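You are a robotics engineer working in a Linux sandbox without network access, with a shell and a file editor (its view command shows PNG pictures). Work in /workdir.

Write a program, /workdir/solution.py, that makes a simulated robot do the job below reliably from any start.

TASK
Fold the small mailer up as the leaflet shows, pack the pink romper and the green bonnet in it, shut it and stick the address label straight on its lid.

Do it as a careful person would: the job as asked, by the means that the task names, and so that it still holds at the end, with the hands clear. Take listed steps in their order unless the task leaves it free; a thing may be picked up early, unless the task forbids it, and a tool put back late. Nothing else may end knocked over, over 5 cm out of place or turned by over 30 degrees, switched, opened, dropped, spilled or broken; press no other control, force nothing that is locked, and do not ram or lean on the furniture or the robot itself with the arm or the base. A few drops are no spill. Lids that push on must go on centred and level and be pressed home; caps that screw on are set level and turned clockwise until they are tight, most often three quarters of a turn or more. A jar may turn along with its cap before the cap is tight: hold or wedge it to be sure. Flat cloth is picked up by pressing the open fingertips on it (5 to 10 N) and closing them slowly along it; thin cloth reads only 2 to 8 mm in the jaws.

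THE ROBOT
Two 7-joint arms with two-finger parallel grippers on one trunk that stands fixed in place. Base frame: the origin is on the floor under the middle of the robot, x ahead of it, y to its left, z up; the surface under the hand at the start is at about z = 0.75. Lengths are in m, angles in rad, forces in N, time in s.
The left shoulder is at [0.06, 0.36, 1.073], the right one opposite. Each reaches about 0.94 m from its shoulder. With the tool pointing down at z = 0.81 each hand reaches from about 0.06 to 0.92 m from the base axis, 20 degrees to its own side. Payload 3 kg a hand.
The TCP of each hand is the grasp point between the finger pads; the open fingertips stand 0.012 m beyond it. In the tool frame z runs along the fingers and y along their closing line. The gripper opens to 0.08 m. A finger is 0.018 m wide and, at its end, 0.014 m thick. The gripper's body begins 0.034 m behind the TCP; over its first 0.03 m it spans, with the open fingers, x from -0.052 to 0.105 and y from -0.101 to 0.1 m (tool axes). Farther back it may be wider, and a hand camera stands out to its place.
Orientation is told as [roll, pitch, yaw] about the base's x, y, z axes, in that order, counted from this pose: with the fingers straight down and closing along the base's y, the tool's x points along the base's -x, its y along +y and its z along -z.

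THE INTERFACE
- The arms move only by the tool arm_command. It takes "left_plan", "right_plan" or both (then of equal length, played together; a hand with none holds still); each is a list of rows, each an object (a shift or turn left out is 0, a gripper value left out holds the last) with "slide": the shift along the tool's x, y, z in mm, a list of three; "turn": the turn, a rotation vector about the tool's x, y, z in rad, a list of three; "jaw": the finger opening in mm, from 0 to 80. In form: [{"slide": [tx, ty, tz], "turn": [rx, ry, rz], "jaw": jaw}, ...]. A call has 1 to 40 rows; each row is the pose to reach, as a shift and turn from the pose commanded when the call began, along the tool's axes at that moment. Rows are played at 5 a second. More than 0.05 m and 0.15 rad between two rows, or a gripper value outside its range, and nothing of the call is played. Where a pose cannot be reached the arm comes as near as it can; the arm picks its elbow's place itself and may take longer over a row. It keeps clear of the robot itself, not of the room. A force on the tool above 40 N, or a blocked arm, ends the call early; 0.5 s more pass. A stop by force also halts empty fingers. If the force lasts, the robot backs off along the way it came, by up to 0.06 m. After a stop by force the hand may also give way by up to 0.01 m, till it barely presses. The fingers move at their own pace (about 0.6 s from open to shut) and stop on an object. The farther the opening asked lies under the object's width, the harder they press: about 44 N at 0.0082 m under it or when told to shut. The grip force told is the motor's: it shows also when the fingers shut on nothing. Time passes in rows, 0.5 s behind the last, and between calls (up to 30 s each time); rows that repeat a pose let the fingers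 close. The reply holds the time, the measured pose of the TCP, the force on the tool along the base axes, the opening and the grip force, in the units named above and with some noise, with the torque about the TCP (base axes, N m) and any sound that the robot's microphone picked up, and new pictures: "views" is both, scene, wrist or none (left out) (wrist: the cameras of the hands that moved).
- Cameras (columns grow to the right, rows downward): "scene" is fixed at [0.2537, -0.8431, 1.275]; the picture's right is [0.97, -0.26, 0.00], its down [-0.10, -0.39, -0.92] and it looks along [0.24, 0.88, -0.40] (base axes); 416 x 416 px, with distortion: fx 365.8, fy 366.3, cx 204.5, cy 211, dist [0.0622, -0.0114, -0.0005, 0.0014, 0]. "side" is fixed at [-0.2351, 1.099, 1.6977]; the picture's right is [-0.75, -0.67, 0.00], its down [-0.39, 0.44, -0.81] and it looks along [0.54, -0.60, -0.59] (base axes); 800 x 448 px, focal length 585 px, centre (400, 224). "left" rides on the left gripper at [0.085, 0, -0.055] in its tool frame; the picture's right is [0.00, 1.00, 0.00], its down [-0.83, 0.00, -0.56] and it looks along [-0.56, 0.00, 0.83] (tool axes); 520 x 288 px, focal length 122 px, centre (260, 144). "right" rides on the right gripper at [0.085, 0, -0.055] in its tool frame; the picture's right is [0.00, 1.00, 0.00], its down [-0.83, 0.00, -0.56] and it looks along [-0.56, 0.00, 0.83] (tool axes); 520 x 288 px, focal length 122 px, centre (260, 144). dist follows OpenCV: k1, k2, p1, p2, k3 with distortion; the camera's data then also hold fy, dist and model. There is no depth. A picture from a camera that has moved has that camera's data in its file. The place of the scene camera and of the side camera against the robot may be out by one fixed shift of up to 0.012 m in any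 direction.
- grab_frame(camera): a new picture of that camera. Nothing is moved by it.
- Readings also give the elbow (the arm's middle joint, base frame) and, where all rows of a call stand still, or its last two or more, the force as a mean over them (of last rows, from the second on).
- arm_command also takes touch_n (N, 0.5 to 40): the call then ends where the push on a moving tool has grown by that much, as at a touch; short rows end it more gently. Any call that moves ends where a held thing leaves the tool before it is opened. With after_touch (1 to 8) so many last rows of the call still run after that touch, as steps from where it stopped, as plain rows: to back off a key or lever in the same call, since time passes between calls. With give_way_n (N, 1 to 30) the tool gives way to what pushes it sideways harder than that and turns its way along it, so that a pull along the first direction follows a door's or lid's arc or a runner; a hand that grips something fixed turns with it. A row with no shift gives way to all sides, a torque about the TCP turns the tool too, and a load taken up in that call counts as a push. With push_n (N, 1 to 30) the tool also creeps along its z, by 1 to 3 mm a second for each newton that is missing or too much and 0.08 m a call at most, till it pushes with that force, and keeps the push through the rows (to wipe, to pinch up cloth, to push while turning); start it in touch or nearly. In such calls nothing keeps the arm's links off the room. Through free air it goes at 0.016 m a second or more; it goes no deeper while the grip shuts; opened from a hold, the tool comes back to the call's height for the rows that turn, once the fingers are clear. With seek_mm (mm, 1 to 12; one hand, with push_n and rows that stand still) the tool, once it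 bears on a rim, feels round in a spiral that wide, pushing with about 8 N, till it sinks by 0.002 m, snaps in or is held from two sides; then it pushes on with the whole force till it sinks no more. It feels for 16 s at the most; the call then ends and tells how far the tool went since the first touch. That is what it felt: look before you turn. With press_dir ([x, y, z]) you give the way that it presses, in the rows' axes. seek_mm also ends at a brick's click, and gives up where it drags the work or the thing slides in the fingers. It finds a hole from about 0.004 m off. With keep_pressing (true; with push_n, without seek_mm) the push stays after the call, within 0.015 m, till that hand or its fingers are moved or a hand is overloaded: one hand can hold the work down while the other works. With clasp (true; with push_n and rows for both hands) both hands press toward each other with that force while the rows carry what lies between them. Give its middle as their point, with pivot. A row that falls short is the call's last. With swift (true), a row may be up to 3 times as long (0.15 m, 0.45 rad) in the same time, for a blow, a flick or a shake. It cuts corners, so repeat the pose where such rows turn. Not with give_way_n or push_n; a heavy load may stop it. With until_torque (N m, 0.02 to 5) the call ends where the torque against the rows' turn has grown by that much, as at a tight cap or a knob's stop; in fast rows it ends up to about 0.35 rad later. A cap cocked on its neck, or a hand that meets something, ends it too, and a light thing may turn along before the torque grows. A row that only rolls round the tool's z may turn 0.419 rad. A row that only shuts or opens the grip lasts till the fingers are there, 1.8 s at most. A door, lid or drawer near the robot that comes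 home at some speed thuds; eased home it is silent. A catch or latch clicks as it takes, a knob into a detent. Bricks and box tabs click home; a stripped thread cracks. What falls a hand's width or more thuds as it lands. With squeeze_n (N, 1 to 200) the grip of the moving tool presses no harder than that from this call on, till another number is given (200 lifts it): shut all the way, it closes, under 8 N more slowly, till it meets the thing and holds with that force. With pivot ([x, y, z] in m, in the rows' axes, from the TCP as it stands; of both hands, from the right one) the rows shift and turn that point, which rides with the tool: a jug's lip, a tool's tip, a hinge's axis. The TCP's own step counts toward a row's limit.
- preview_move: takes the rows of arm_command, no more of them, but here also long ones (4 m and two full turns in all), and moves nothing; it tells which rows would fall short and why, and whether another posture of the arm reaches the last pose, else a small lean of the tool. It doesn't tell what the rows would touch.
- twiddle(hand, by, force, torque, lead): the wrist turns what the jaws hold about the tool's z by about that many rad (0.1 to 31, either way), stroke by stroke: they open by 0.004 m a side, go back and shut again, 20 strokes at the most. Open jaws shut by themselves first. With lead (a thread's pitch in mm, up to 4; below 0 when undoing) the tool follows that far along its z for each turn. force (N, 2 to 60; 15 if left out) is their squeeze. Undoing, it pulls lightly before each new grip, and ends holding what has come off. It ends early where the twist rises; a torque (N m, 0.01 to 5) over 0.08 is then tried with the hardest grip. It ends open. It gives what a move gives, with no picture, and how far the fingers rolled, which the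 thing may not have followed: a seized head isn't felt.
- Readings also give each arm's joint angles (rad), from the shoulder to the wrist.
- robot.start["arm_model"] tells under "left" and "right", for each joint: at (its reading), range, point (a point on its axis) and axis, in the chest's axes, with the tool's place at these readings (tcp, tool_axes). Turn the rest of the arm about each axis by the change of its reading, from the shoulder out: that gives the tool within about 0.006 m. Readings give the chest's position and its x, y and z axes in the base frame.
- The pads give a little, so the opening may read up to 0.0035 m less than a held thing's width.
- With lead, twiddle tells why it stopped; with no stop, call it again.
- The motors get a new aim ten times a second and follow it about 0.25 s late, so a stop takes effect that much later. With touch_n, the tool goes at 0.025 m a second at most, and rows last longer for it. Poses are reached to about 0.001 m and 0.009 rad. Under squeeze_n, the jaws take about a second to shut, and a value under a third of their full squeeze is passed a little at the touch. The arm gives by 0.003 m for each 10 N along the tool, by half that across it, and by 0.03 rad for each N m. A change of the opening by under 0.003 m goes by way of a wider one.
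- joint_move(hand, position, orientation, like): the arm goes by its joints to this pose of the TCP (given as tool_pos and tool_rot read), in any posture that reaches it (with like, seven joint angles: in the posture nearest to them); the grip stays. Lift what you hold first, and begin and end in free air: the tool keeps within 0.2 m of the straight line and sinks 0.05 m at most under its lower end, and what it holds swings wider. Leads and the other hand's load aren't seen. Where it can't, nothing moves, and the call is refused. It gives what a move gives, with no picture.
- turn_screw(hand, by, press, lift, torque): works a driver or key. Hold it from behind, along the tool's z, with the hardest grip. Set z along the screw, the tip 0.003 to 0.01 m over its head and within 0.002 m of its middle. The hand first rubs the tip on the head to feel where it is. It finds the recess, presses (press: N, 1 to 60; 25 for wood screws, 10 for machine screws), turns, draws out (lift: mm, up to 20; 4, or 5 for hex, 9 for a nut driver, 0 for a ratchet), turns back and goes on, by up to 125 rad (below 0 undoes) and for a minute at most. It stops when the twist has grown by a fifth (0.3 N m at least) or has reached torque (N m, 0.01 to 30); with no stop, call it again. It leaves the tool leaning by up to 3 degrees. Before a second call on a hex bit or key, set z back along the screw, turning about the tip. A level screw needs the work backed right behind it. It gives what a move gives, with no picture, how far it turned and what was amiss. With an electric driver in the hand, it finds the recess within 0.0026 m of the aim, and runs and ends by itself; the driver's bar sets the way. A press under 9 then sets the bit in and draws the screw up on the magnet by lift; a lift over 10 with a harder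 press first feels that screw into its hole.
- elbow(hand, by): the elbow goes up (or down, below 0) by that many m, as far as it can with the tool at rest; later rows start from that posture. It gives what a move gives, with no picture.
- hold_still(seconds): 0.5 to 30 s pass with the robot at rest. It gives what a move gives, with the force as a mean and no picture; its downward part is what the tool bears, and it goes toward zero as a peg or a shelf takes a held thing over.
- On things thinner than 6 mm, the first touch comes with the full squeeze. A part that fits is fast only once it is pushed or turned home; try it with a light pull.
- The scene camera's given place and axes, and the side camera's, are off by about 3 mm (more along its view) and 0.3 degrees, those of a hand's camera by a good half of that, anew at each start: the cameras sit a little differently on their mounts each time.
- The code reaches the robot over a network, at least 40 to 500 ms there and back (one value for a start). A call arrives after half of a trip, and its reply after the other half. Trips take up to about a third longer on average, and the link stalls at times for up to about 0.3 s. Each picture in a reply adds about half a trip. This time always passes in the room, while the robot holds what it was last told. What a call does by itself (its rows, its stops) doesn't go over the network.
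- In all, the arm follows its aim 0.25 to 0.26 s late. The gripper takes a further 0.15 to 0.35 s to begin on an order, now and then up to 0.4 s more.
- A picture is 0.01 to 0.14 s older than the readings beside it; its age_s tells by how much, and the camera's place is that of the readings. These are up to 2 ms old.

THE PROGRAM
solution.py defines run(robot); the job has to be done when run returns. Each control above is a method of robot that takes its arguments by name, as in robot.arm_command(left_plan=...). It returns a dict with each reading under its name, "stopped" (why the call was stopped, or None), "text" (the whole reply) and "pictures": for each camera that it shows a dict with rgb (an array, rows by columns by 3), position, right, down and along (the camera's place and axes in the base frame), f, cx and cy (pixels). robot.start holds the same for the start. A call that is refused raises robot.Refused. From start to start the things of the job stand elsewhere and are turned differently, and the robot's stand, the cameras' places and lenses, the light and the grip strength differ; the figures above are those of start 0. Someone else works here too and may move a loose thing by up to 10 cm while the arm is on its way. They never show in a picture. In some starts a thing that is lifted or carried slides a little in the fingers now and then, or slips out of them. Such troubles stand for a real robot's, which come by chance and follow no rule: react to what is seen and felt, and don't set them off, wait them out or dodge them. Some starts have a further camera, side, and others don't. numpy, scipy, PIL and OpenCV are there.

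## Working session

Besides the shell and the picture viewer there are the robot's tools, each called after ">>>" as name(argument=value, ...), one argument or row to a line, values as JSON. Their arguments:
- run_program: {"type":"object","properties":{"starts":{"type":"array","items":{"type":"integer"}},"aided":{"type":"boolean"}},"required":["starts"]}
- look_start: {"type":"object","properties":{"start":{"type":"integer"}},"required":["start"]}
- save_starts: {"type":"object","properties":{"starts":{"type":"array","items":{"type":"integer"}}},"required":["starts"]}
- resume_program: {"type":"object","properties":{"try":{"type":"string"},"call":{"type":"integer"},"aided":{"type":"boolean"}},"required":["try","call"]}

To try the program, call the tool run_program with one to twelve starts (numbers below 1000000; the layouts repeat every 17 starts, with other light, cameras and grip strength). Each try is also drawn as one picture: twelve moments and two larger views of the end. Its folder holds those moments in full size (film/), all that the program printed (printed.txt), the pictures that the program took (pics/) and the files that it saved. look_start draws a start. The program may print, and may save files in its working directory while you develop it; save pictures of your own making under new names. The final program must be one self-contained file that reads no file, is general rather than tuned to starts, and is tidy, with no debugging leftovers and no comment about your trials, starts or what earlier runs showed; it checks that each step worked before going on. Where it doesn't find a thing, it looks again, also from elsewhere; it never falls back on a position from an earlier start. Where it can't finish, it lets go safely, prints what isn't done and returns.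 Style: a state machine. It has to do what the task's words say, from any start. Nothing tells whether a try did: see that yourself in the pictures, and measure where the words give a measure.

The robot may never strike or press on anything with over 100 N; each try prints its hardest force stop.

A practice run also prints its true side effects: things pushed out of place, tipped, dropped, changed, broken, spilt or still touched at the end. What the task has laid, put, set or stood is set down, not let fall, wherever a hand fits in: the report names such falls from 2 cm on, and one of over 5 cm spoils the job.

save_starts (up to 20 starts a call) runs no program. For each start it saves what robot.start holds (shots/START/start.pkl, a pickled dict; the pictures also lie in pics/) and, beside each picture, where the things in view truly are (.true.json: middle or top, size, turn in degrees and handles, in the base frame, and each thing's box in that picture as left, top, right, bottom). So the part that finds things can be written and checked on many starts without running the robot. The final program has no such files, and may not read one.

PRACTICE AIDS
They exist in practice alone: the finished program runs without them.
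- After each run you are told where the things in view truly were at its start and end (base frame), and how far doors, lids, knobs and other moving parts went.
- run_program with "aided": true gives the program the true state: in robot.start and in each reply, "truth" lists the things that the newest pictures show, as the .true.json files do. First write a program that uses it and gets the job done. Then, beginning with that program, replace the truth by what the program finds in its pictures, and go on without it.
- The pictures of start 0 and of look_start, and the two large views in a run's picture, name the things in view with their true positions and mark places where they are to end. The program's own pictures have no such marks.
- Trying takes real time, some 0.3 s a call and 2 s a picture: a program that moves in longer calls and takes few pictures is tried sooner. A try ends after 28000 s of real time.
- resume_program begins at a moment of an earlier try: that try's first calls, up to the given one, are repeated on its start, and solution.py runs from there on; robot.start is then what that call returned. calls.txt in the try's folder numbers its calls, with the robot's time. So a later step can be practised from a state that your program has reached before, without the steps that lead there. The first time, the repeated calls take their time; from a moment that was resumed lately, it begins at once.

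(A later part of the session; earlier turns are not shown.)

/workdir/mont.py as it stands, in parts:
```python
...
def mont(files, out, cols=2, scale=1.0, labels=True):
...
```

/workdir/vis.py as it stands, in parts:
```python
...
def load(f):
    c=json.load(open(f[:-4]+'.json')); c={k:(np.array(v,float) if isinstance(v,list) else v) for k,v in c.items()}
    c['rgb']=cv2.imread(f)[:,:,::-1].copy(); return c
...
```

```bash
cd /workdir && cat dev/steps2.py dev/lab0.py dev/lab1.py dev/e23.py
```

```text
def thing(g, n, cams=('left',)):
    T=g.look('',cams); t=T.get(n)
    if t is None: print('   not seen',n); return None
    if 'corners' in t: print('   ',n,[np.round(g.B.T@(np.array(c)-g.o)*1000).astype(int).tolist() for c in t['corners']+[t['centre']]],t['top_z'])
    else: print('   ',n,np.round(g.B.T@(np.array(t['centre'])-g.o)*1000).tolist(),t['size'],t['yaw'],t['tilt'])
    return t
def pack(g, n, z):
    s=1; t=thing(g,n)
    def over(t,h):
        yaw=(t['yaw']-90+125)%180-125; R=rot('z',yaw)@DOWN
        return (np.array(t['centre'][:2]+[0.75+h/1000])-R@[0,-0.048,0.012],R,78)
    mv(g,s,[over(t,130),over(t,40)]+STILL); t=thing(g,n)
    mv(g,s,[over(t,40),over(t,20)]+STILL); mv(g,s,[over(t,4)],'touch',must=False,step=0.004,touch_n=3)
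    mv(g,s,STILL*3+[(None,None,j) for j in (62,46,30,15,0)]+STILL,'shut',push_n=10,must=False)
    mv(g,s,[rel(g,s,(0,0,40))]+STILL,'lift',step=0.015)
    mv(g,s,[rel(g,s,(0,0,130))]); thing(g,n)
    R=aim(s,-6,13)
    mv(g,s,[at(g,s,(-25,170,175),R),at(g,s,(-10,25,175),R)]+STILL,'over'); thing(g,n,('left','scene'))
    mv(g,s,[at(g,s,(-8,25,z+55),R),at(g,s,(-8,40,z+22),R),at(g,s,(-8,48,z),R)]+STILL*2,'in',step=0.02,must=False); thing(g,n,('left','side'))
    mv(g,s,[(None,None,44)]); mv(g,s,[at(g,s,(-12,45,110),R),at(g,s,(-30,60,180),R)],step=0.025); thing(g,n)
def lid_point(ph, u, n=0): return np.array([48.5-u*sd(ph)+n*cd(ph),0,66.25+u*cd(ph)+n*sd(ph)])
def wing_touch(s, ph, om, w, u, R, gap=0):
    f=lambda k: lid_point(ph,u,-w*sd(om)+k*cd(om))+[0,91.5+w*cd(om)+k*sd(om),0]
    p=f(1.25+gap); return touching(s,p,f(2.25+gap)-p,R)
def tuck_face(ph, ta, v, gap=0):
    a=ph+ta; n=np.array([cd(a),0,sd(a)])
    return lid_point(ph,93.5)+v*np.array([-sd(a),0,cd(a)])+(1.25+gap)*n, n
def tuck_touch(s, ph, ta, v, y, R, gap=0):
    p,n=tuck_face(ph,ta,v,gap); return touching(s,p+[0,y,0],n,R)
def grip2(g, s, y, tilt, th=88, r=48):
    W=lambda r,d=(0,0,0),jaw=None: wall_grip(g,s,th,r,y,tilt,jaw,d)
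    mv(g,s,[W(150,(-25,0,0),26),W(80,(-6,0,0))]); mv(g,s,[W(r,(-4,0,0))]+STILL,step=0.015)
    mv(g,s,[(None,None,0)]); mv(g,s,[W(r),W(r,(0,0,-3))]+STILL,'gripped',step=0.004)
def release2(g, s, y, tilt, th=88, r=48):
    W=lambda r,d=(0,0,0),jaw=None: wall_grip(g,s,th,r,y,tilt,jaw,d)
    mv(g,s,[W(r),(None,None,22)]); mv(g,s,[W(85,(-3,0,0)),W(150,(-30,0,0)),W(190,(-50,50,0))],step=0.03)
def tuck_crease(g, s, ph=0):
    R=aim(s); p=lambda ta,gap=0,v=46,ph=0: at(g,s,*tuck_touch(s,ph,ta,v,22,R,gap))
    mv(g,s,[at(g,s,(-20,90,270),R,0),at(g,s,(85,30,270),R,0),p(0,22)]+STILL)
    mv(g,s,[p(t) for t in (0,15,30,45,60,75,90,100)]+STILL*2,'t100',step=0.008); g.look('',(HAND[s],'scene'))
    mv(g,s,[p(t) for t in (112,124,134,142)]+STILL*2,'t142',step=0.008); g.look('',(HAND[s],'scene'))
    mv(g,s,[p(t) for t in (120,100,80,62)]+[p(62,25),rel(g,s,(20,60,90))],step=0.025); g.look('rest',('scene',))
def wing(g, s, ph=0, t=20):
    R=aim(s,83,21,55); p=lambda om,gap=0,w=42: wing_touch(s,ph,om,w,46,R,gap); A=lambda P: [at(g,s,*q) for q in P]
    mv(g,s,A([shift(p(0,24),(0,75,70)),shift(p(0,24),(0,40,20)),p(0,24)])+STILL,'w0')
    mv(g,s,A([p(o) for o in (0,15,30,45,60,75,90,105)]+[p(120,0,39),p(132,0,36),p(142,0,34)])+STILL*2,'w142',step=0.008); g.look('',(HAND[s],'scene'))
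    for o in (152,162): mv(g,s,A([p(o,0,32)])+STILL*3,'w%d'%o,step=0.004); g.look('',(HAND[s],'scene'))
    hold(g,t); g.say('held')
    mv(g,s,A([p(140,0,34),p(120),p(95),p(70),p(70,25),shift(p(70,25),(-10,50,50))]),step=0.025); g.look('rest',(HAND[s],'scene'))
def edge_pin(g, s):
    R=aim(s,0,5); p=lambda x,z: at(g,s,(x,52,z),R,40)
    mv(g,s,[p(-110,170),p(-90,85),p(-49,76)]+STILL); mv(g,s,[p(-49,66)],step=0.003); press(g,s,14)
def edge_free(g, s):
    unpin(g,s); mv(g,s,[rel(g,s,(-50,0,10)),rel(g,s,(-60,40,110))])
def straddle(s, ph, ta, v, a, y=30):
    """front finger on the tuck v from the ridge, rear finger on the lid a from it"""
    f,_=tuck_face(ph,ta,v); r=lid_point(ph,93.5-a,1.25); d=r-f
    return ((f+r)/2+[0,y,0],aim(s,-90,math.degrees(math.atan2(d[2],d[0]))),float(np.linalg.norm(d))-2.6)
def solve_a(ph, ta, v, J):
    return -v*cd(ta)+math.sqrt(max(0,(J+1)**2-(v*sd(ta))**2))
def shut_path(s, J=32, y=0):
    rear=lambda ph,a,lean,j=J,n=0: (lid_point(ph,93.5-a,1.25+n)+[0,y,0],aim(s,-90,lean),j,(0,j/2+1.3,12))
    L=[rear(0,-50,-20,n=12),rear(0,-14,-20,n=14),rear(0,4,-20,n=14),rear(0,9,-20,n=6)]
    W=[rear(6,12,-20),rear(10,18,-20),rear(13,25,-19),rear(15,33,-17)]
    C=[rear(ph,33,ph-33) for ph in (22,30,38,46,52,58)]+[rear(63,33,24)]
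    O=[rear(63+1.2*k,33,24-3*k,J+4*k) for k in range(1,9)]
    Q=[rear(ph,a,0,J+32,n) for ph,a,n in ((78,31,0),(84,29,0),(90,27,0),(90,27,-3))]
    return L,W,C,O,Q
def shut(g, s=1):
    A=lambda P: [at(g,s,*q) for q in P]; L,W,C,O,Q=shut_path(s); cams=(HAND[s],)
    mv(g,s,A([shift(L[0],(-40,30,40)),L[0],L[1]])+STILL*2,'s0')
    mv(g,s,A(L[2:])+STILL,'land',step=0.006); g.look('',cams)
    mv(g,s,A(W[:2])+STILL,'w10',step=0.004); g.look('',cams)
    mv(g,s,A(W[2:])+STILL,'w15',step=0.004); g.look('',cams)
    mv(g,s,A(C[:3])+STILL,'c38',step=0.005); g.look('',cams)
    mv(g,s,A(C[3:])+STILL,'c63',step=0.005); g.look('',cams); joints(g)
    mv(g,s,A(O)+STILL*2,'open',must=False); g.look('',cams)
    mv(g,s,A(Q)+STILL*2,'p90',step=0.005); g.look('',cams)
    mv(g,s,[rel(g,s,(0,0,12))]+STILL*3,step=0.003); g.look('eased',cams)
    mv(g,s,A(Q[-2:])+STILL*2,'p90',step=0.005); hold(g,20)
    mv(g,s,[rel(g,s,(0,0,30)),rel(g,s,(0,20,110))],step=0.02); g.look('rest',cams+('side',))
def jm(g,h,pose,like=None):
    kw={} if like is None else {'like':like}
    g.last=g.robot.joint_move(hand=h,position=pose[0].round(4).tolist(),orientation=Rot.from_matrix(pose[1]@DOWN).as_euler('xyz').round(4).tolist(),**kw); g.sync(h)
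def lab(g,tag,cams=('right','scene')):
    T={}
    for c in cams: T.update({t['name']:t for t in g.robot.grab_frame(camera=c)['truth']})
    t=T.get('address label')
    print('  LAB',tag,t and (np.round(g.B.T@(np.array(t['centre'])-g.o)*1000).tolist(),t['yaw']+90,t['tilt'],t['foot_top_z']))
def labR(s,skew,rho): return rot('x',-s*(90-rho))@rot('y',-skew)@DOWN
def under(g,s,skew,y,z,rho,J,d=0,x=-31.5):
    return at(g,s,(x,y,z),labR(s,skew,rho),J,(d*math.tan(math.radians(skew))*0,J/2,12-d))
def reaches(g,s,pts):
    h=HAND[s]; p0,R0=g.cmd[h]
    rows=[{'slide':(R0.T@(q-p0)*1000).round(2).tolist(),'turn':Rot.from_matrix(R0.T@R).as_rotvec().round(4).tolist()} for q,R,j in pts]
    r=g.robot.preview_move(**{h+'_plan':rows}); print('   pre',h,r['text'][:260].replace('\n',' / ')); return 'short' not in r['text']
def take_path(g,s,skew):
    P=lambda y,z,J,rho=38: under(g,s,skew,y,z,rho,J)
    return [P(70,170,34),P(55,89,34)],[P(21,62,34)],[P(21,66,24),P(21,69,24)],[P(21,74,14),P(20,86,7),P(17,100,0),P(14,110,0)],[P(14,170,0,50)]
def take(g,s,skew):
    A,B,C,D,E=take_path(g,s,skew); cams=(HAND[s],'scene')
    mv(g,s,A+STILL); joints(g)
    mv(g,s,B+STILL*2,'at',step=0.012)
    mv(g,s,C+STILL*3,'touch',must=False); lab(g,'touch',cams[:1])
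    mv(g,s,D+STILL*4,'closed',must=False); lab(g,'closed',cams[:1])
    mv(g,s,E+STILL*3,'up',step=0.015,must=False); lab(g,'up',cams)
def lay(g,s,skew,top,d=11,rho=50):
    cams=(HAND[s],'scene')
    E=lambda a,r,J,dz=0,dy=0: under(g,s,skew,-30+60*cd(a)+dy,top+60*sd(a)+dz,r,J,d)
    mv(g,s,[E(rho,rho,0,90),E(rho,rho,0,8)]+STILL*2,'over'); joints(g); lab(g,'over',cams[:1])
    mv(g,s,[E(rho,rho,0,-12)],'touch',must=False,touch_n=2.5,step=0.003); mv(g,s,STILL*2); lab(g,'touch',cams[:1])
    dz=g.where(HAND[s],(0,0,12-d))[2]-top-60*sd(rho); print('dz',dz)
    mv(g,s,[E(rho,rho,J,dz) for J in (8,16,24,30)]+STILL*2,'open',must=False); lab(g,'open',cams[:1])
    mv(g,s,[E(a,r,30,dz) for a,r in ((46,62),(40,74),(33,84),(26,92),(22,95))]+STILL*2,'arc',must=False,step=0.008); lab(g,'arc',cams[:1])
    mv(g,s,[E(10,95,30,dz)],'touch',must=False,touch_n=4,step=0.003)
    R=g.cmd[HAND[s]][1]; down=(R.T@[0,0,-1]).round(4).tolist()
    mv(g,s,STILL*4,'pressed',push_n=8,press_dir=down,must=False); lab(g,'pressed',cams[:1])
    p0,R=g.cmd[HAND[s]]; back=lambda J: (p0+R@[0,s*(J-30)/2000,0],R,J)
    mv(g,s,[back(J) for J in range(35,75,5)]+STILL*3,'J70',must=False,push_n=8,press_dir=down)
    lab(g,'peeled',cams[:1])
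    mv(g,s,[rel(g,s,(0,0,30)),rel(g,s,(0,0,100))]+STILL,'off',step=0.015,must=False); lab(g,'off',cams)
def run(robot):
    g=Dev(robot); T={}
    for c in ('scene','right'): T.update({t['name']:t for t in robot.grab_frame(camera=c)['truth']})
    t=T['address label']
    try:
        home(g,1,(0.52,0.3,1.05)); home(g,-1,(0.52,-0.3,1.05)); g.frame(t['centre'],t['yaw']+90)
        ok=[(-1,k) for k in (10,0,-12) if reaches(g,-1,sum(take_path(g,-1,k),[]))]
        if t['centre'][1]>-0.32 or not ok:
            home(g,-1,(0.42,-0.5,1.35))
            ok=[(1,k) for k in (0,-12) if reaches(g,1,sum(take_path(g,1,k),[]))]+ok
        s,skew=ok[0]; print(ok)
        if s==-1: home(g,-1,(0.52,-0.3,1.05))
        take(g,s,skew)
        m=T['small mailer']; g.frame(m['centre'],m['yaw']+90); g.frame(g.P(160 if m['centre'][0]<0.45 else 0,0,0),m['yaw']+90); lay(g,s,skew,2.5)
    except Halt: print('halted')
```

```bash
cd /workdir; cat dev/model.py; cat vis.py mont.py
```

```text
# The blank, in mm. Box frame: origin on the table under the floor's middle, x towards the lid, y left, z up.
CARD = 2.5
HALF_X, HALF_Y, WALL = 48.5, 103.3, 65.0

def _rect(x0, x1, y0, y1):
    return [(x0, y0), (x1, y0), (x1, y1), (x0, y1)]

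def _panels():
    """name: (parent, point on the hinge, outward direction, outline), all as the blank lies flat."""
    panels = {
        'floor': (None, (0, 0), (1, 0), _rect(-48.5, 48.5, -103.3, 103.3)),
        'front': ('floor', (-48.5, 0), (-1, 0), [(-48.5, -100), (-48.5, 100), (-113.5, 100), (-113.5, 10.5), (-106, 7.5),
                                                 (-103, 0), (-106, -7.5), (-113.5, -10.5), (-113.5, -100)]),
        'back': ('floor', (48.5, 0), (1, 0), _rect(48.5, 113.5, -100, 100)),
        'lid': ('back', (113.5, 0), (1, 0), _rect(113.5, 207, -91.5, 91.5)),
        'tuck': ('lid', (207, 0), (1, 0), [(207, -87), (246, -87), (256, -84.3), (263.3, -77), (266, -67), (266, 67),
                                           (263.3, 77), (256, 84.3), (246, 87), (207, 87)]),
    }
    ear = [(51.5, 100), (111, 100), (111, 119), (95.5, 144), (54.5, 144), (51.5, 140)]
    wing = [(115, 91.5), (200, 91.5), (181, 147.5), (156, 147.5), (141, 135.5), (128, 121), (119.5, 106.5)]
    for side, s in (('left', 1), ('right', -1)):
        for name, parent, y, outline in (
                ('front ear', 'front', 100, [(-a, b) for a, b in ear]), ('back ear', 'back', 100, ear),
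                ('wing', 'lid', 91.5, wing), ('outer', 'floor', 103.3, _rect(-49.5, 49.5, 103.3, 168.3)),
                ('top', side + ' outer', 168.3, _rect(-45.5, 45.5, 168.3, 175.3)),
                ('inner', side + ' top', 175.3, [(-45.5, 175.3), (45.5, 175.3), (42.5, 238.5), (-42.5, 238.5)])):
            panels[side + ' ' + name] = (parent, (0, s * y), (0, s), [(a, s * b) for a, b in outline])
    return panels

PANELS = _panels()

def panel_frames(angles):
    """name: (R, t), which carry a point of the flat blank to its folded place in the box frame."""
    frames = {}
    for name, (parent, hinge, out, _) in PANELS.items():
        if parent is None:
            frames[name] = (np.eye(3), np.zeros(3))
            continue
        turn = rot((out[1], -out[0], 0), angles.get(name, 0.0))
        pivot = np.array([hinge[0], hinge[1], CARD / 2])
        R, t = frames[parent]
        frames[name] = (R @ turn, R @ (pivot - turn @ pivot) + t)
    return frames
import json, cv2, numpy as np
def load(f):
    c=json.load(open(f[:-4]+'.json')); c={k:(np.array(v,float) if isinstance(v,list) else v) for k,v in c.items()}
    c['rgb']=cv2.imread(f)[:,:,::-1].copy(); return c
def project(c,P):
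    d=np.asarray(P,float)-c['position']; z=d@c['along']; x=(d@c['right'])/z; y=(d@c['down'])/z
    if 'dist' in c and c['dist'] is not None:
        k1,k2,p1,p2,k3=c['dist']; r2=x*x+y*y; s=1+k1*r2+k2*r2*r2+k3*r2**3
        x,y=x*s+2*p1*x*y+p2*(r2+2*x*x), y*s+p1*(r2+2*y*y)+2*p2*x*y
    u=np.stack([c['cx']+c['f']*x,c['cy']+c.get('fy',c['f'])*y],-1); u[z<=0]=-1e4
    return u
def plane(c,o,ex,ey,w,h,res):
    a,b=np.meshgrid((np.arange(w)-w/2)*res,(np.arange(h)-h/2)*res)
    P=np.asarray(o)+a[...,None]*np.asarray(ex)+b[...,None]*np.asarray(ey)
    u=(project(c,P)-0.5).astype(np.float32)
    return cv2.remap(c['rgb'][:,:,::-1],u[...,0],u[...,1],cv2.INTER_CUBIC)
import sys, cv2, numpy as np
def mont(files, out, cols=2, scale=1.0, labels=True):
    ims=[cv2.imread(f) if isinstance(f,str) else f for f in files]
    ims=[cv2.resize(i,None,fx=scale,fy=scale,interpolation=cv2.INTER_CUBIC if scale>1 else cv2.INTER_AREA) for i in ims]
    h=max(i.shape[0] for i in ims); w=max(i.shape[1] for i in ims)
    rows=(len(ims)+cols-1)//cols
    M=np.zeros((rows*h,cols*w,3),np.uint8)
    for k,i in enumerate(ims):
        r,c=divmod(k,cols); M[r*h:r*h+i.shape[0],c*w:c*w+i.shape[1]]=i
        if labels and isinstance(files[k],str):
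            cv2.putText(M,'/'.join(files[k].split('/')[-3:]),(c*w+4,r*h+14),0,0.45,(0,0,255),1)
    cv2.imwrite(out,M)
if __name__=='__main__':
    mont(sys.argv[4:],sys.argv[1],int(sys.argv[2]),float(sys.argv[3]))
```

```bash
cd /workdir && cat ik.py clear.py; ls shots/0 shots/0/pics; python3 -c "
import json
d=json.load(open('shots/0/pics/000_scene.true.json'))
print(type(d))
for t in (d if isinstance(d,list) else d.get('things',d)): print(t)
" | cut -c1-420
```

```text
import pickle, json
exec(open('/workdir/clear.py').read())
class Arm:
    def __init__(s,start,h):
        m=start['arm_model'][h]; s.h=h
        J=m['joints'] if 'joints' in m else m
        s.at=np.array(J['at'] if isinstance(J,dict) else [j['at'] for j in J]); g=lambda k: np.array(J[k] if isinstance(J,dict) else [j[k] for j in J],float)
        s.rng=g('range'); s.pt=g('point'); s.ax=g('axis'); s.tcp=np.array(m['tcp']); s.R0=np.array(m['tool_axes']).T
        s.c=np.array(start['chest position']); s.C=np.array(start['chest axes']).T
        s.q0=np.array(start[h+'_joint angles'])
    def fk(s,q):
        R=np.eye(3); t=np.zeros(3); P=[];A=[]
        for i in range(7):
            P.append(R@s.pt[i]+t); A.append(R@s.ax[i])
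            a=s.ax[i]; th=q[i]-s.at[i]; K=np.array([[0,-a[2],a[1]],[a[2],0,-a[0]],[-a[1],a[0],0]]); r=np.eye(3)+math.sin(th)*K+(1-math.cos(th))*K@K
            t=R@(s.pt[i]-r@s.pt[i])+t; R=R@r
        return s.C@(R@s.tcp+t)+s.c, s.C@R@s.R0, np.array(P)@s.C.T+s.c, np.array(A)@s.C.T
    def solve(s,p,R,q,it=60,centre=0.0):
        q=q.copy(); mid=s.rng.mean(1); half=(s.rng[:,1]-s.rng[:,0])/2
        for k in range(it):
            x,Rx,P,A=s.fk(q); e=np.r_[p-x,0.3*Rot.from_matrix(R@Rx.T).as_rotvec()]
            if np.linalg.norm(e)<2e-4 and k>3: break
            J=np.vstack([np.cross(A,x-P).T,0.3*A.T]); u=(q-mid)/half
            W=np.ones(7)
            for _ in range(2):
                Jw=J*W; Ji=Jw.T@np.linalg.inv(Jw@Jw.T+1e-4*np.eye(6)); dq=W*(Ji@e)+W*((np.eye(7)-Ji@Jw)@(-centre*u**5*(k<it//2)))
                W=np.where(((q+dq>s.rng[:,1]-0.03)&(dq>0))|((q+dq<s.rng[:,0]+0.03)&(dq<0)),0.02,W)
            q=np.clip(q+dq*min(1,0.3/max(1e-9,np.abs(dq).max())),s.rng[:,0]+0.02,s.rng[:,1]-0.02)
        return q,np.linalg.norm(e)*1000
    def reach(s,p,R,q=None):
        q=s.q0 if q is None else q
        x,Rx,_,_=s.fk(q); rv=Rot.from_matrix(R@Rx.T).as_rotvec()
        for k in np.linspace(0.15,1,7): q,e=s.solve(x+(p-x)*k,Rot.from_rotvec(rv*k).as_matrix()@Rx,q,15,0.2)
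        return s.solve(p,R,q,40,0.2)
    def margin(s,q): return np.minimum(q-s.rng[:,0],s.rng[:,1]-q)
def start(n): return pickle.load(open('/workdir/shots/%d/start.pkl'%n,'rb'))
def truths(n):
    T={}
    for c in ('scene','side','left','right'):
        try: T.update({t['name']:t for t in json.load(open('/workdir/shots/%d/pics/000_%s.true.json'%(n,c)))['things']})
        except FileNotFoundError: pass
    return T
_S=start(9); ARM={1:Arm(_S,'left'),-1:Arm(_S,'right')}
LAY=[(0.285,0.1),(0.34,-0.1),(0.435,-0.05),(0.49,-0.1),(0.54,-0.05)]
def feas(tag,s,xyz,R,off=(0,0,12)):
    out=[]
    for x,y in LAY:
        p=np.array([x,y,0.75])+np.array([xyz[0],s*xyz[1],xyz[2]])/1000-R@np.array([off[0],s*off[1],off[2]])/1000
        q,e=ARM[s].reach(p,R); m=ARM[s].margin(q)
        out.append('X%.0f(q%d)'%(e,m.argmin()+1) if e>1 else 'ok%.2f(q%d)'%(m.min(),m.argmin()+1))
    print(tag,HAND[s][0],' '.join(out))
def swivel(a,q):
    _,_,P,_=a.fk(q); S,E,W=P[0],P[3],P[4]; u=(W-S)/np.linalg.norm(W-S); up=np.array([0,0,1.])-u*u[2]; up/=np.linalg.norm(up); out=np.cross(up,u)*(1 if a.h=='left' else -1)
    return math.degrees(math.atan2((E-S)@out,(E-S)@up))
def solve_sw(a,p,R,sw,q=None):
    q=np.array([-1.0,0.6,1.5,2.3,-0.6,1.0,0.3]) if q is None else q.copy()
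    for k in range(60):
        x,Rx,P,A=a.fk(q); s0=swivel(a,q); e=np.r_[p-x,0.3*Rot.from_matrix(R@Rx.T).as_rotvec(),0.2*math.radians(sw-s0)]
        if np.linalg.norm(e)<1e-4: break
        J=np.vstack([np.cross(A,x-P).T,0.3*A.T,[0.2*math.radians(swivel(a,q+1e-4*d)-s0)/1e-4 for d in np.eye(7)]])
        dq=J.T@np.linalg.solve(J@J.T+1e-5*np.eye(7),e); q=np.clip(q+dq*min(1,0.25/np.abs(dq).max()),a.rng[:,0]+.02,a.rng[:,1]-.02)
    return q,np.linalg.norm(e)*1000
exec(open('/workdir/dev/base.py').read()); exec(open('/workdir/dev/model.py').read())
def _box(x0,x1,y0,y1,z0,z1,s=4):
    ax=[np.linspace(a,b,max(2,int(abs(b-a)/s)+1)) for a,b in ((x0,x1),(y0,y1),(z0,z1))]
    G=np.stack(np.meshgrid(*ax,indexing='ij'),-1); m=np.ones(G.shape[:3],bool); m[1:-1,1:-1,1:-1]=False
    return G[m]
def _cyl(r,z0,z1):
    a,z=np.meshgrid(np.linspace(0,6.283,50),np.arange(z0,z1,6.)); return np.stack([r*np.cos(a),r*np.sin(a),z],-1).reshape(-1,3)
_palm=_box(-1,1,-101,101,-105,-34,0.2)[::1] if False else None
def _mk():
    p=_box(-20,20,-101,101,-105,-34); p[:,0]*=1+0.55*np.clip((-34-p[:,2])/60,0,1)*(1-0.8*(np.abs(p[:,1])/101)**1)
    cam=_box(-15,15,-15,15,-14,14)@rot('y',-34).T+[95,0,-66]
    rod=np.linspace([35,0,-92],[85,0,-72],20); rod=np.vstack([rod+[0,a,b] for a in(-4,4) for b in(-4,4)])
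    pil=_box(30,98,-22,22,-140,-108)@rot('z',-135).T
    return dict(palm=p,blk=_box(-52,-30,-18,18,-79,-42),cam=np.vstack([cam,rod]),l7=_cyl(45,-155,-105),pilot=pil,l6=_cyl(55,-290,-155))
_BODY=_mk()
def hand_pts(jaw):
    d=dict(_BODY)
    for s,n in((1,'f+'),(-1,'f-')):
        t=_box(-9,9,0,15,-5,12,2); u=_box(-10,10,0,15,-34,-5,2); u[:,1]+=11*np.clip((-5-u[:,2])/19,0,1)
        for q,k in((t,'tip'),(u,'fin')):
            q=q.copy(); q[:,1]=s*(q[:,1]+jaw/2); d[k+n[1]]=q
    return d
def poly_d(P,poly):
    A=np.array(poly,float); Bv=np.roll(A,-1,0); E=Bv-A; D=P[:,None,:]-A
    t=np.clip((D*E).sum(-1)/(E*E).sum(-1),0,1); d=np.linalg.norm(D-t[...,None]*E,axis=-1).min(1)
    c=((A[:,1]>P[:,None,1])!=(Bv[:,1]>P[:,None,1]))&(P[:,None,0]<A[:,0]+(P[:,None,1]-A[:,1])*E[:,0]/np.where(E[:,1]==0,1e-9,E[:,1]))
    return np.where(c.sum(1)%2==1,0,d)
def clearance(tip,R,jaw,angles,off=(0,0,12),lim=8,boxes=(),skip=()):
    """tip: box-frame place of tool point off. returns {(part,panel): mm} under lim"""
    F=panel_frames(angles); out={}
    for n,q in hand_pts(jaw).items():
        W=(q-np.array(off))@R.T+np.array(tip)
        if W[:,2].min()<lim and n[:3]!='tip': out[(n,'table')]=W[:,2].min()
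        for bn,lo,hi in boxes:
            d=np.linalg.norm(np.maximum(0,np.maximum(np.array(lo)-W,W-np.array(hi))),axis=1).min()
            if d<lim+8: out[(n,bn)]=d
        for pn,(Rp,t) in F.items():
            if pn in skip: continue
            L=(W-t)@Rp; dz=np.maximum(0,np.abs(L[:,2]-1.25)-1.25); m=dz<lim
            if not m.any(): continue
            d=np.hypot(poly_d(L[m,:2],PANELS[pn][3]),dz[m]).min()
            if d<lim: out[(n,pn)]=d
    return out
def show(tag,*a,**k):
    print(tag,' '.join('%s/%s:%.0f'%(p[0],p[1].replace(' ','_'),d) for p,d in sorted(clearance(*a,**k).items(),key=lambda x:x[1])))
FEEDER=[('feeder',(-110,-460,0),(110,-285,77))]
shots/0:
pics
start.pkl

shots/0/pics:
000_left.json
000_left.png
000_left.true.json
000_right.json
000_right.png
000_right.true.json
000_scene.json
000_scene.png
000_scene.true.json
000_side.json
000_side.png
000_side.true.json
<class 'dict'>
{'name': 'small mailer', 'centre': [0.341, 0.1, 0.751], 'size': [0.206, 0.097, 0.003], 'yaw': -88.0, 'tilt': 0, 'foot_top_z': [0.75, 0.753], 'box': [129, 228, 174, 267]}
{'name': 'pink romper', 'centre': [0.355, 0.414, 0.758], 'size': [0.148, 0.053, 0.017], 'yaw': -3.0, 'tilt': 0, 'foot_top_z': [0.75, 0.767], 'box': [123, 199, 164, 209]}
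{'name': 'small mailer inside', 'top': [0.345, 0.101, 0.753], 'size': [0.162, 0.07], 'yaw': -88.0}
{'name': 'green bonnet', 'centre': [0.319, 0.537, 0.759], 'size': [0.148, 0.053, 0.018], 'yaw': 48.0, 'tilt': 3, 'foot_top_z': [0.748, 0.769], 'box': [114, 186, 144, 201]}
{'name': 'address label', 'centre': [0.291, -0.298, 0.825], 'size': [0.06, 0.08, 0.0], 'yaw': -80.0, 'tilt': 0, 'foot_top_z': [0.824, 0.826], 'box': [122, 300, 174, 333]}
{'name': 'bagged navy top', 'centre': [0.617, 0.527, 0.782], 'size': [0.335, 0.246, 0.054], 'yaw': -88.0, 'tilt': 1, 'foot_top_z': [0.753, 0.811], 'box': [168, 167, 248, 205]}
{'name': 'small mailer tuck flap', 'centre': [0.577, 0.109, 0.751], 'handles': [[0.598, 0.11, 0.751]], 'moves': 'turns', 'axis': [0.04, -1.0, 0.0], 'pivot': [0.548, 0.108, 0.751], 'now': -0.0, 'shut_open': [90.0, 0.0], 'box': [209, 222, 244, 250]}
{'name': 'front flap', 'centre': [0.879, 0.165, 0.877], 'handles': [[0.875, 0.165, 0.839]], 'moves': 'turns', 'axis': [0.0, 1.0, 0.0], 'pivot': [0.876, 0.165, 0.915], 'now': 0.0, 'shut_open': [0.0, 90.0], 'box': [283, 160, 343, 215]}
{'name': 'small mailer right lid wing', 'centre': [0.505, -0.01, 0.751], 'handles': [[0.514, -0.034, 0.751]], 'moves': 'turns', 'axis': [-1.0, -0.04, 0.0], 'pivot': [0.503, 0.014, 0.751], 'now': 0.0, 'shut_open': [90.0, 0.0], 'box': [197, 250, 226, 263]}
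{'name': 'mailer leaflet', 'centre': [0.99, 0.108, 1.05], 'size': [0.42, 0.193, 0.265], 'yaw': -90.0, 'tilt': 0, 'foot_top_z': [0.917, 1.183], 'box': [294, 75, 419, 199]}
{'name': 'small mailer lid', 'centre': [0.501, 0.106, 0.751], 'moves': 'turns', 'axis': [0.04, -1.0, 0.0], 'pivot': [0.454, 0.104, 0.751], 'now': -0.0, 'shut_open': [90.0, 0.0], 'box': [181, 223, 228, 255]}
{'name': 'bagged checked shirt', 'centre': [0.672, 0.541, 0.763], 'size': [0.326, 0.251, 0.026], 'yaw': -89.0, 'tilt': 0, 'foot_top_z': [0.75, 0.776], 'box': [179, 171, 258, 202]}
{'name': 'front flap', 'centre': [0.873, 0.166, 0.793], 'handles': [[0.868, 0.166, 0.756]], 'moves': 'turns', 'axis': [0.0, 1.0, 0.0], 'pivot': [0.869, 0.166, 0.831], 'now': 0.0, 'shut_open': [0.0, 90.0], 'box': [279, 179, 336, 240]}
{'name': 'small mailer left inner wall', 'centre': [0.333, 0.307, 0.751], 'handles': [[0.333, 0.331, 0.751]], 'moves': 'turns', 'axis': [1.0, 0.04, 0.0], 'pivot': [0.335, 0.275, 0.751], 'now': -0.0, 'shut_open': [90.0, 0.0], 'box': [127, 212, 155, 222]}
{'name': 'small mailer right back ear', 'centre': [0.424, -0.018, 0.751], 'handles': [[0.421, -0.033, 0.751]], 'moves': 'turns', 'axis': [-1.0, -0.04, 0.0], 'pivot': [0.426, 0.003, 0.751], 'now': 0.0, 'shut_open': [90.0, 0.0], 'box': [175, 256, 198, 269]}
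{'name': 'small mailer left wall top', 'centre': [0.335, 0.272, 0.751], 'moves': 'turns', 'axis': [1.0, 0.04, 0.0], 'pivot': [0.335, 0.269, 0.751], 'now': -0.0, 'shut_open': [90.0, 0.0], 'box': [127, 219, 156, 223]}
```

View /workdir/start0/pics/000_side.png

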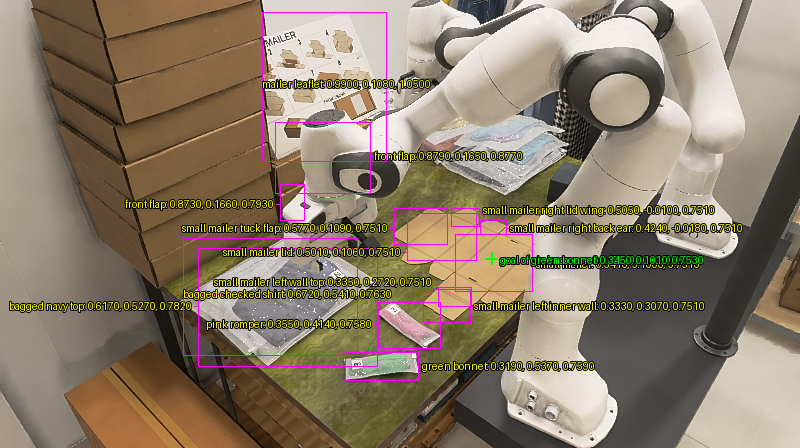

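```bash
cd /workdir && python3 -c "
from mont import mont
mont(['shots/%d/pics/000_scene.png'%k for k in range(12)],'v/sc.png',4,1.0)
"; ls runs | tail -5; ls runs/054_start9; cat runs/054_start9/calls.txt | tail -32
```

```text
059_start10
059_start16
059_start5
060_start10
060_start14
calls.txt
film
film.png
log.txt
pics
printed.txt
solution.py
268 540.1 s grab_frame
269 561.0 s hold_still
270 563.5 s arm_command
271 563.7 s grab_frame
272 564.0 s grab_frame
273 565.5 s arm_command
274 567.2 s arm_command
275 569.3 s arm_command
276 569.5 s grab_frame
277 569.9 s grab_frame
278 574.1 s arm_command
279 576.1 s arm_command
280 576.3 s grab_frame
281 578.8 s arm_command
282 579.0 s grab_frame
283 581.3 s arm_command
284 581.5 s grab_frame
285 584.1 s arm_command
286 584.4 s grab_frame
287 587.0 s arm_command
288 587.2 s grab_frame
289 590.1 s arm_command
290 590.3 s grab_frame
291 593.0 s arm_command
292 593.2 s grab_frame
293 595.4 s arm_command
294 595.6 s grab_frame
295 597.4 s arm_command
296 618.2 s hold_still
297 620.3 s arm_command
298 620.5 s grab_frame
299 620.8 s grab_frame
```

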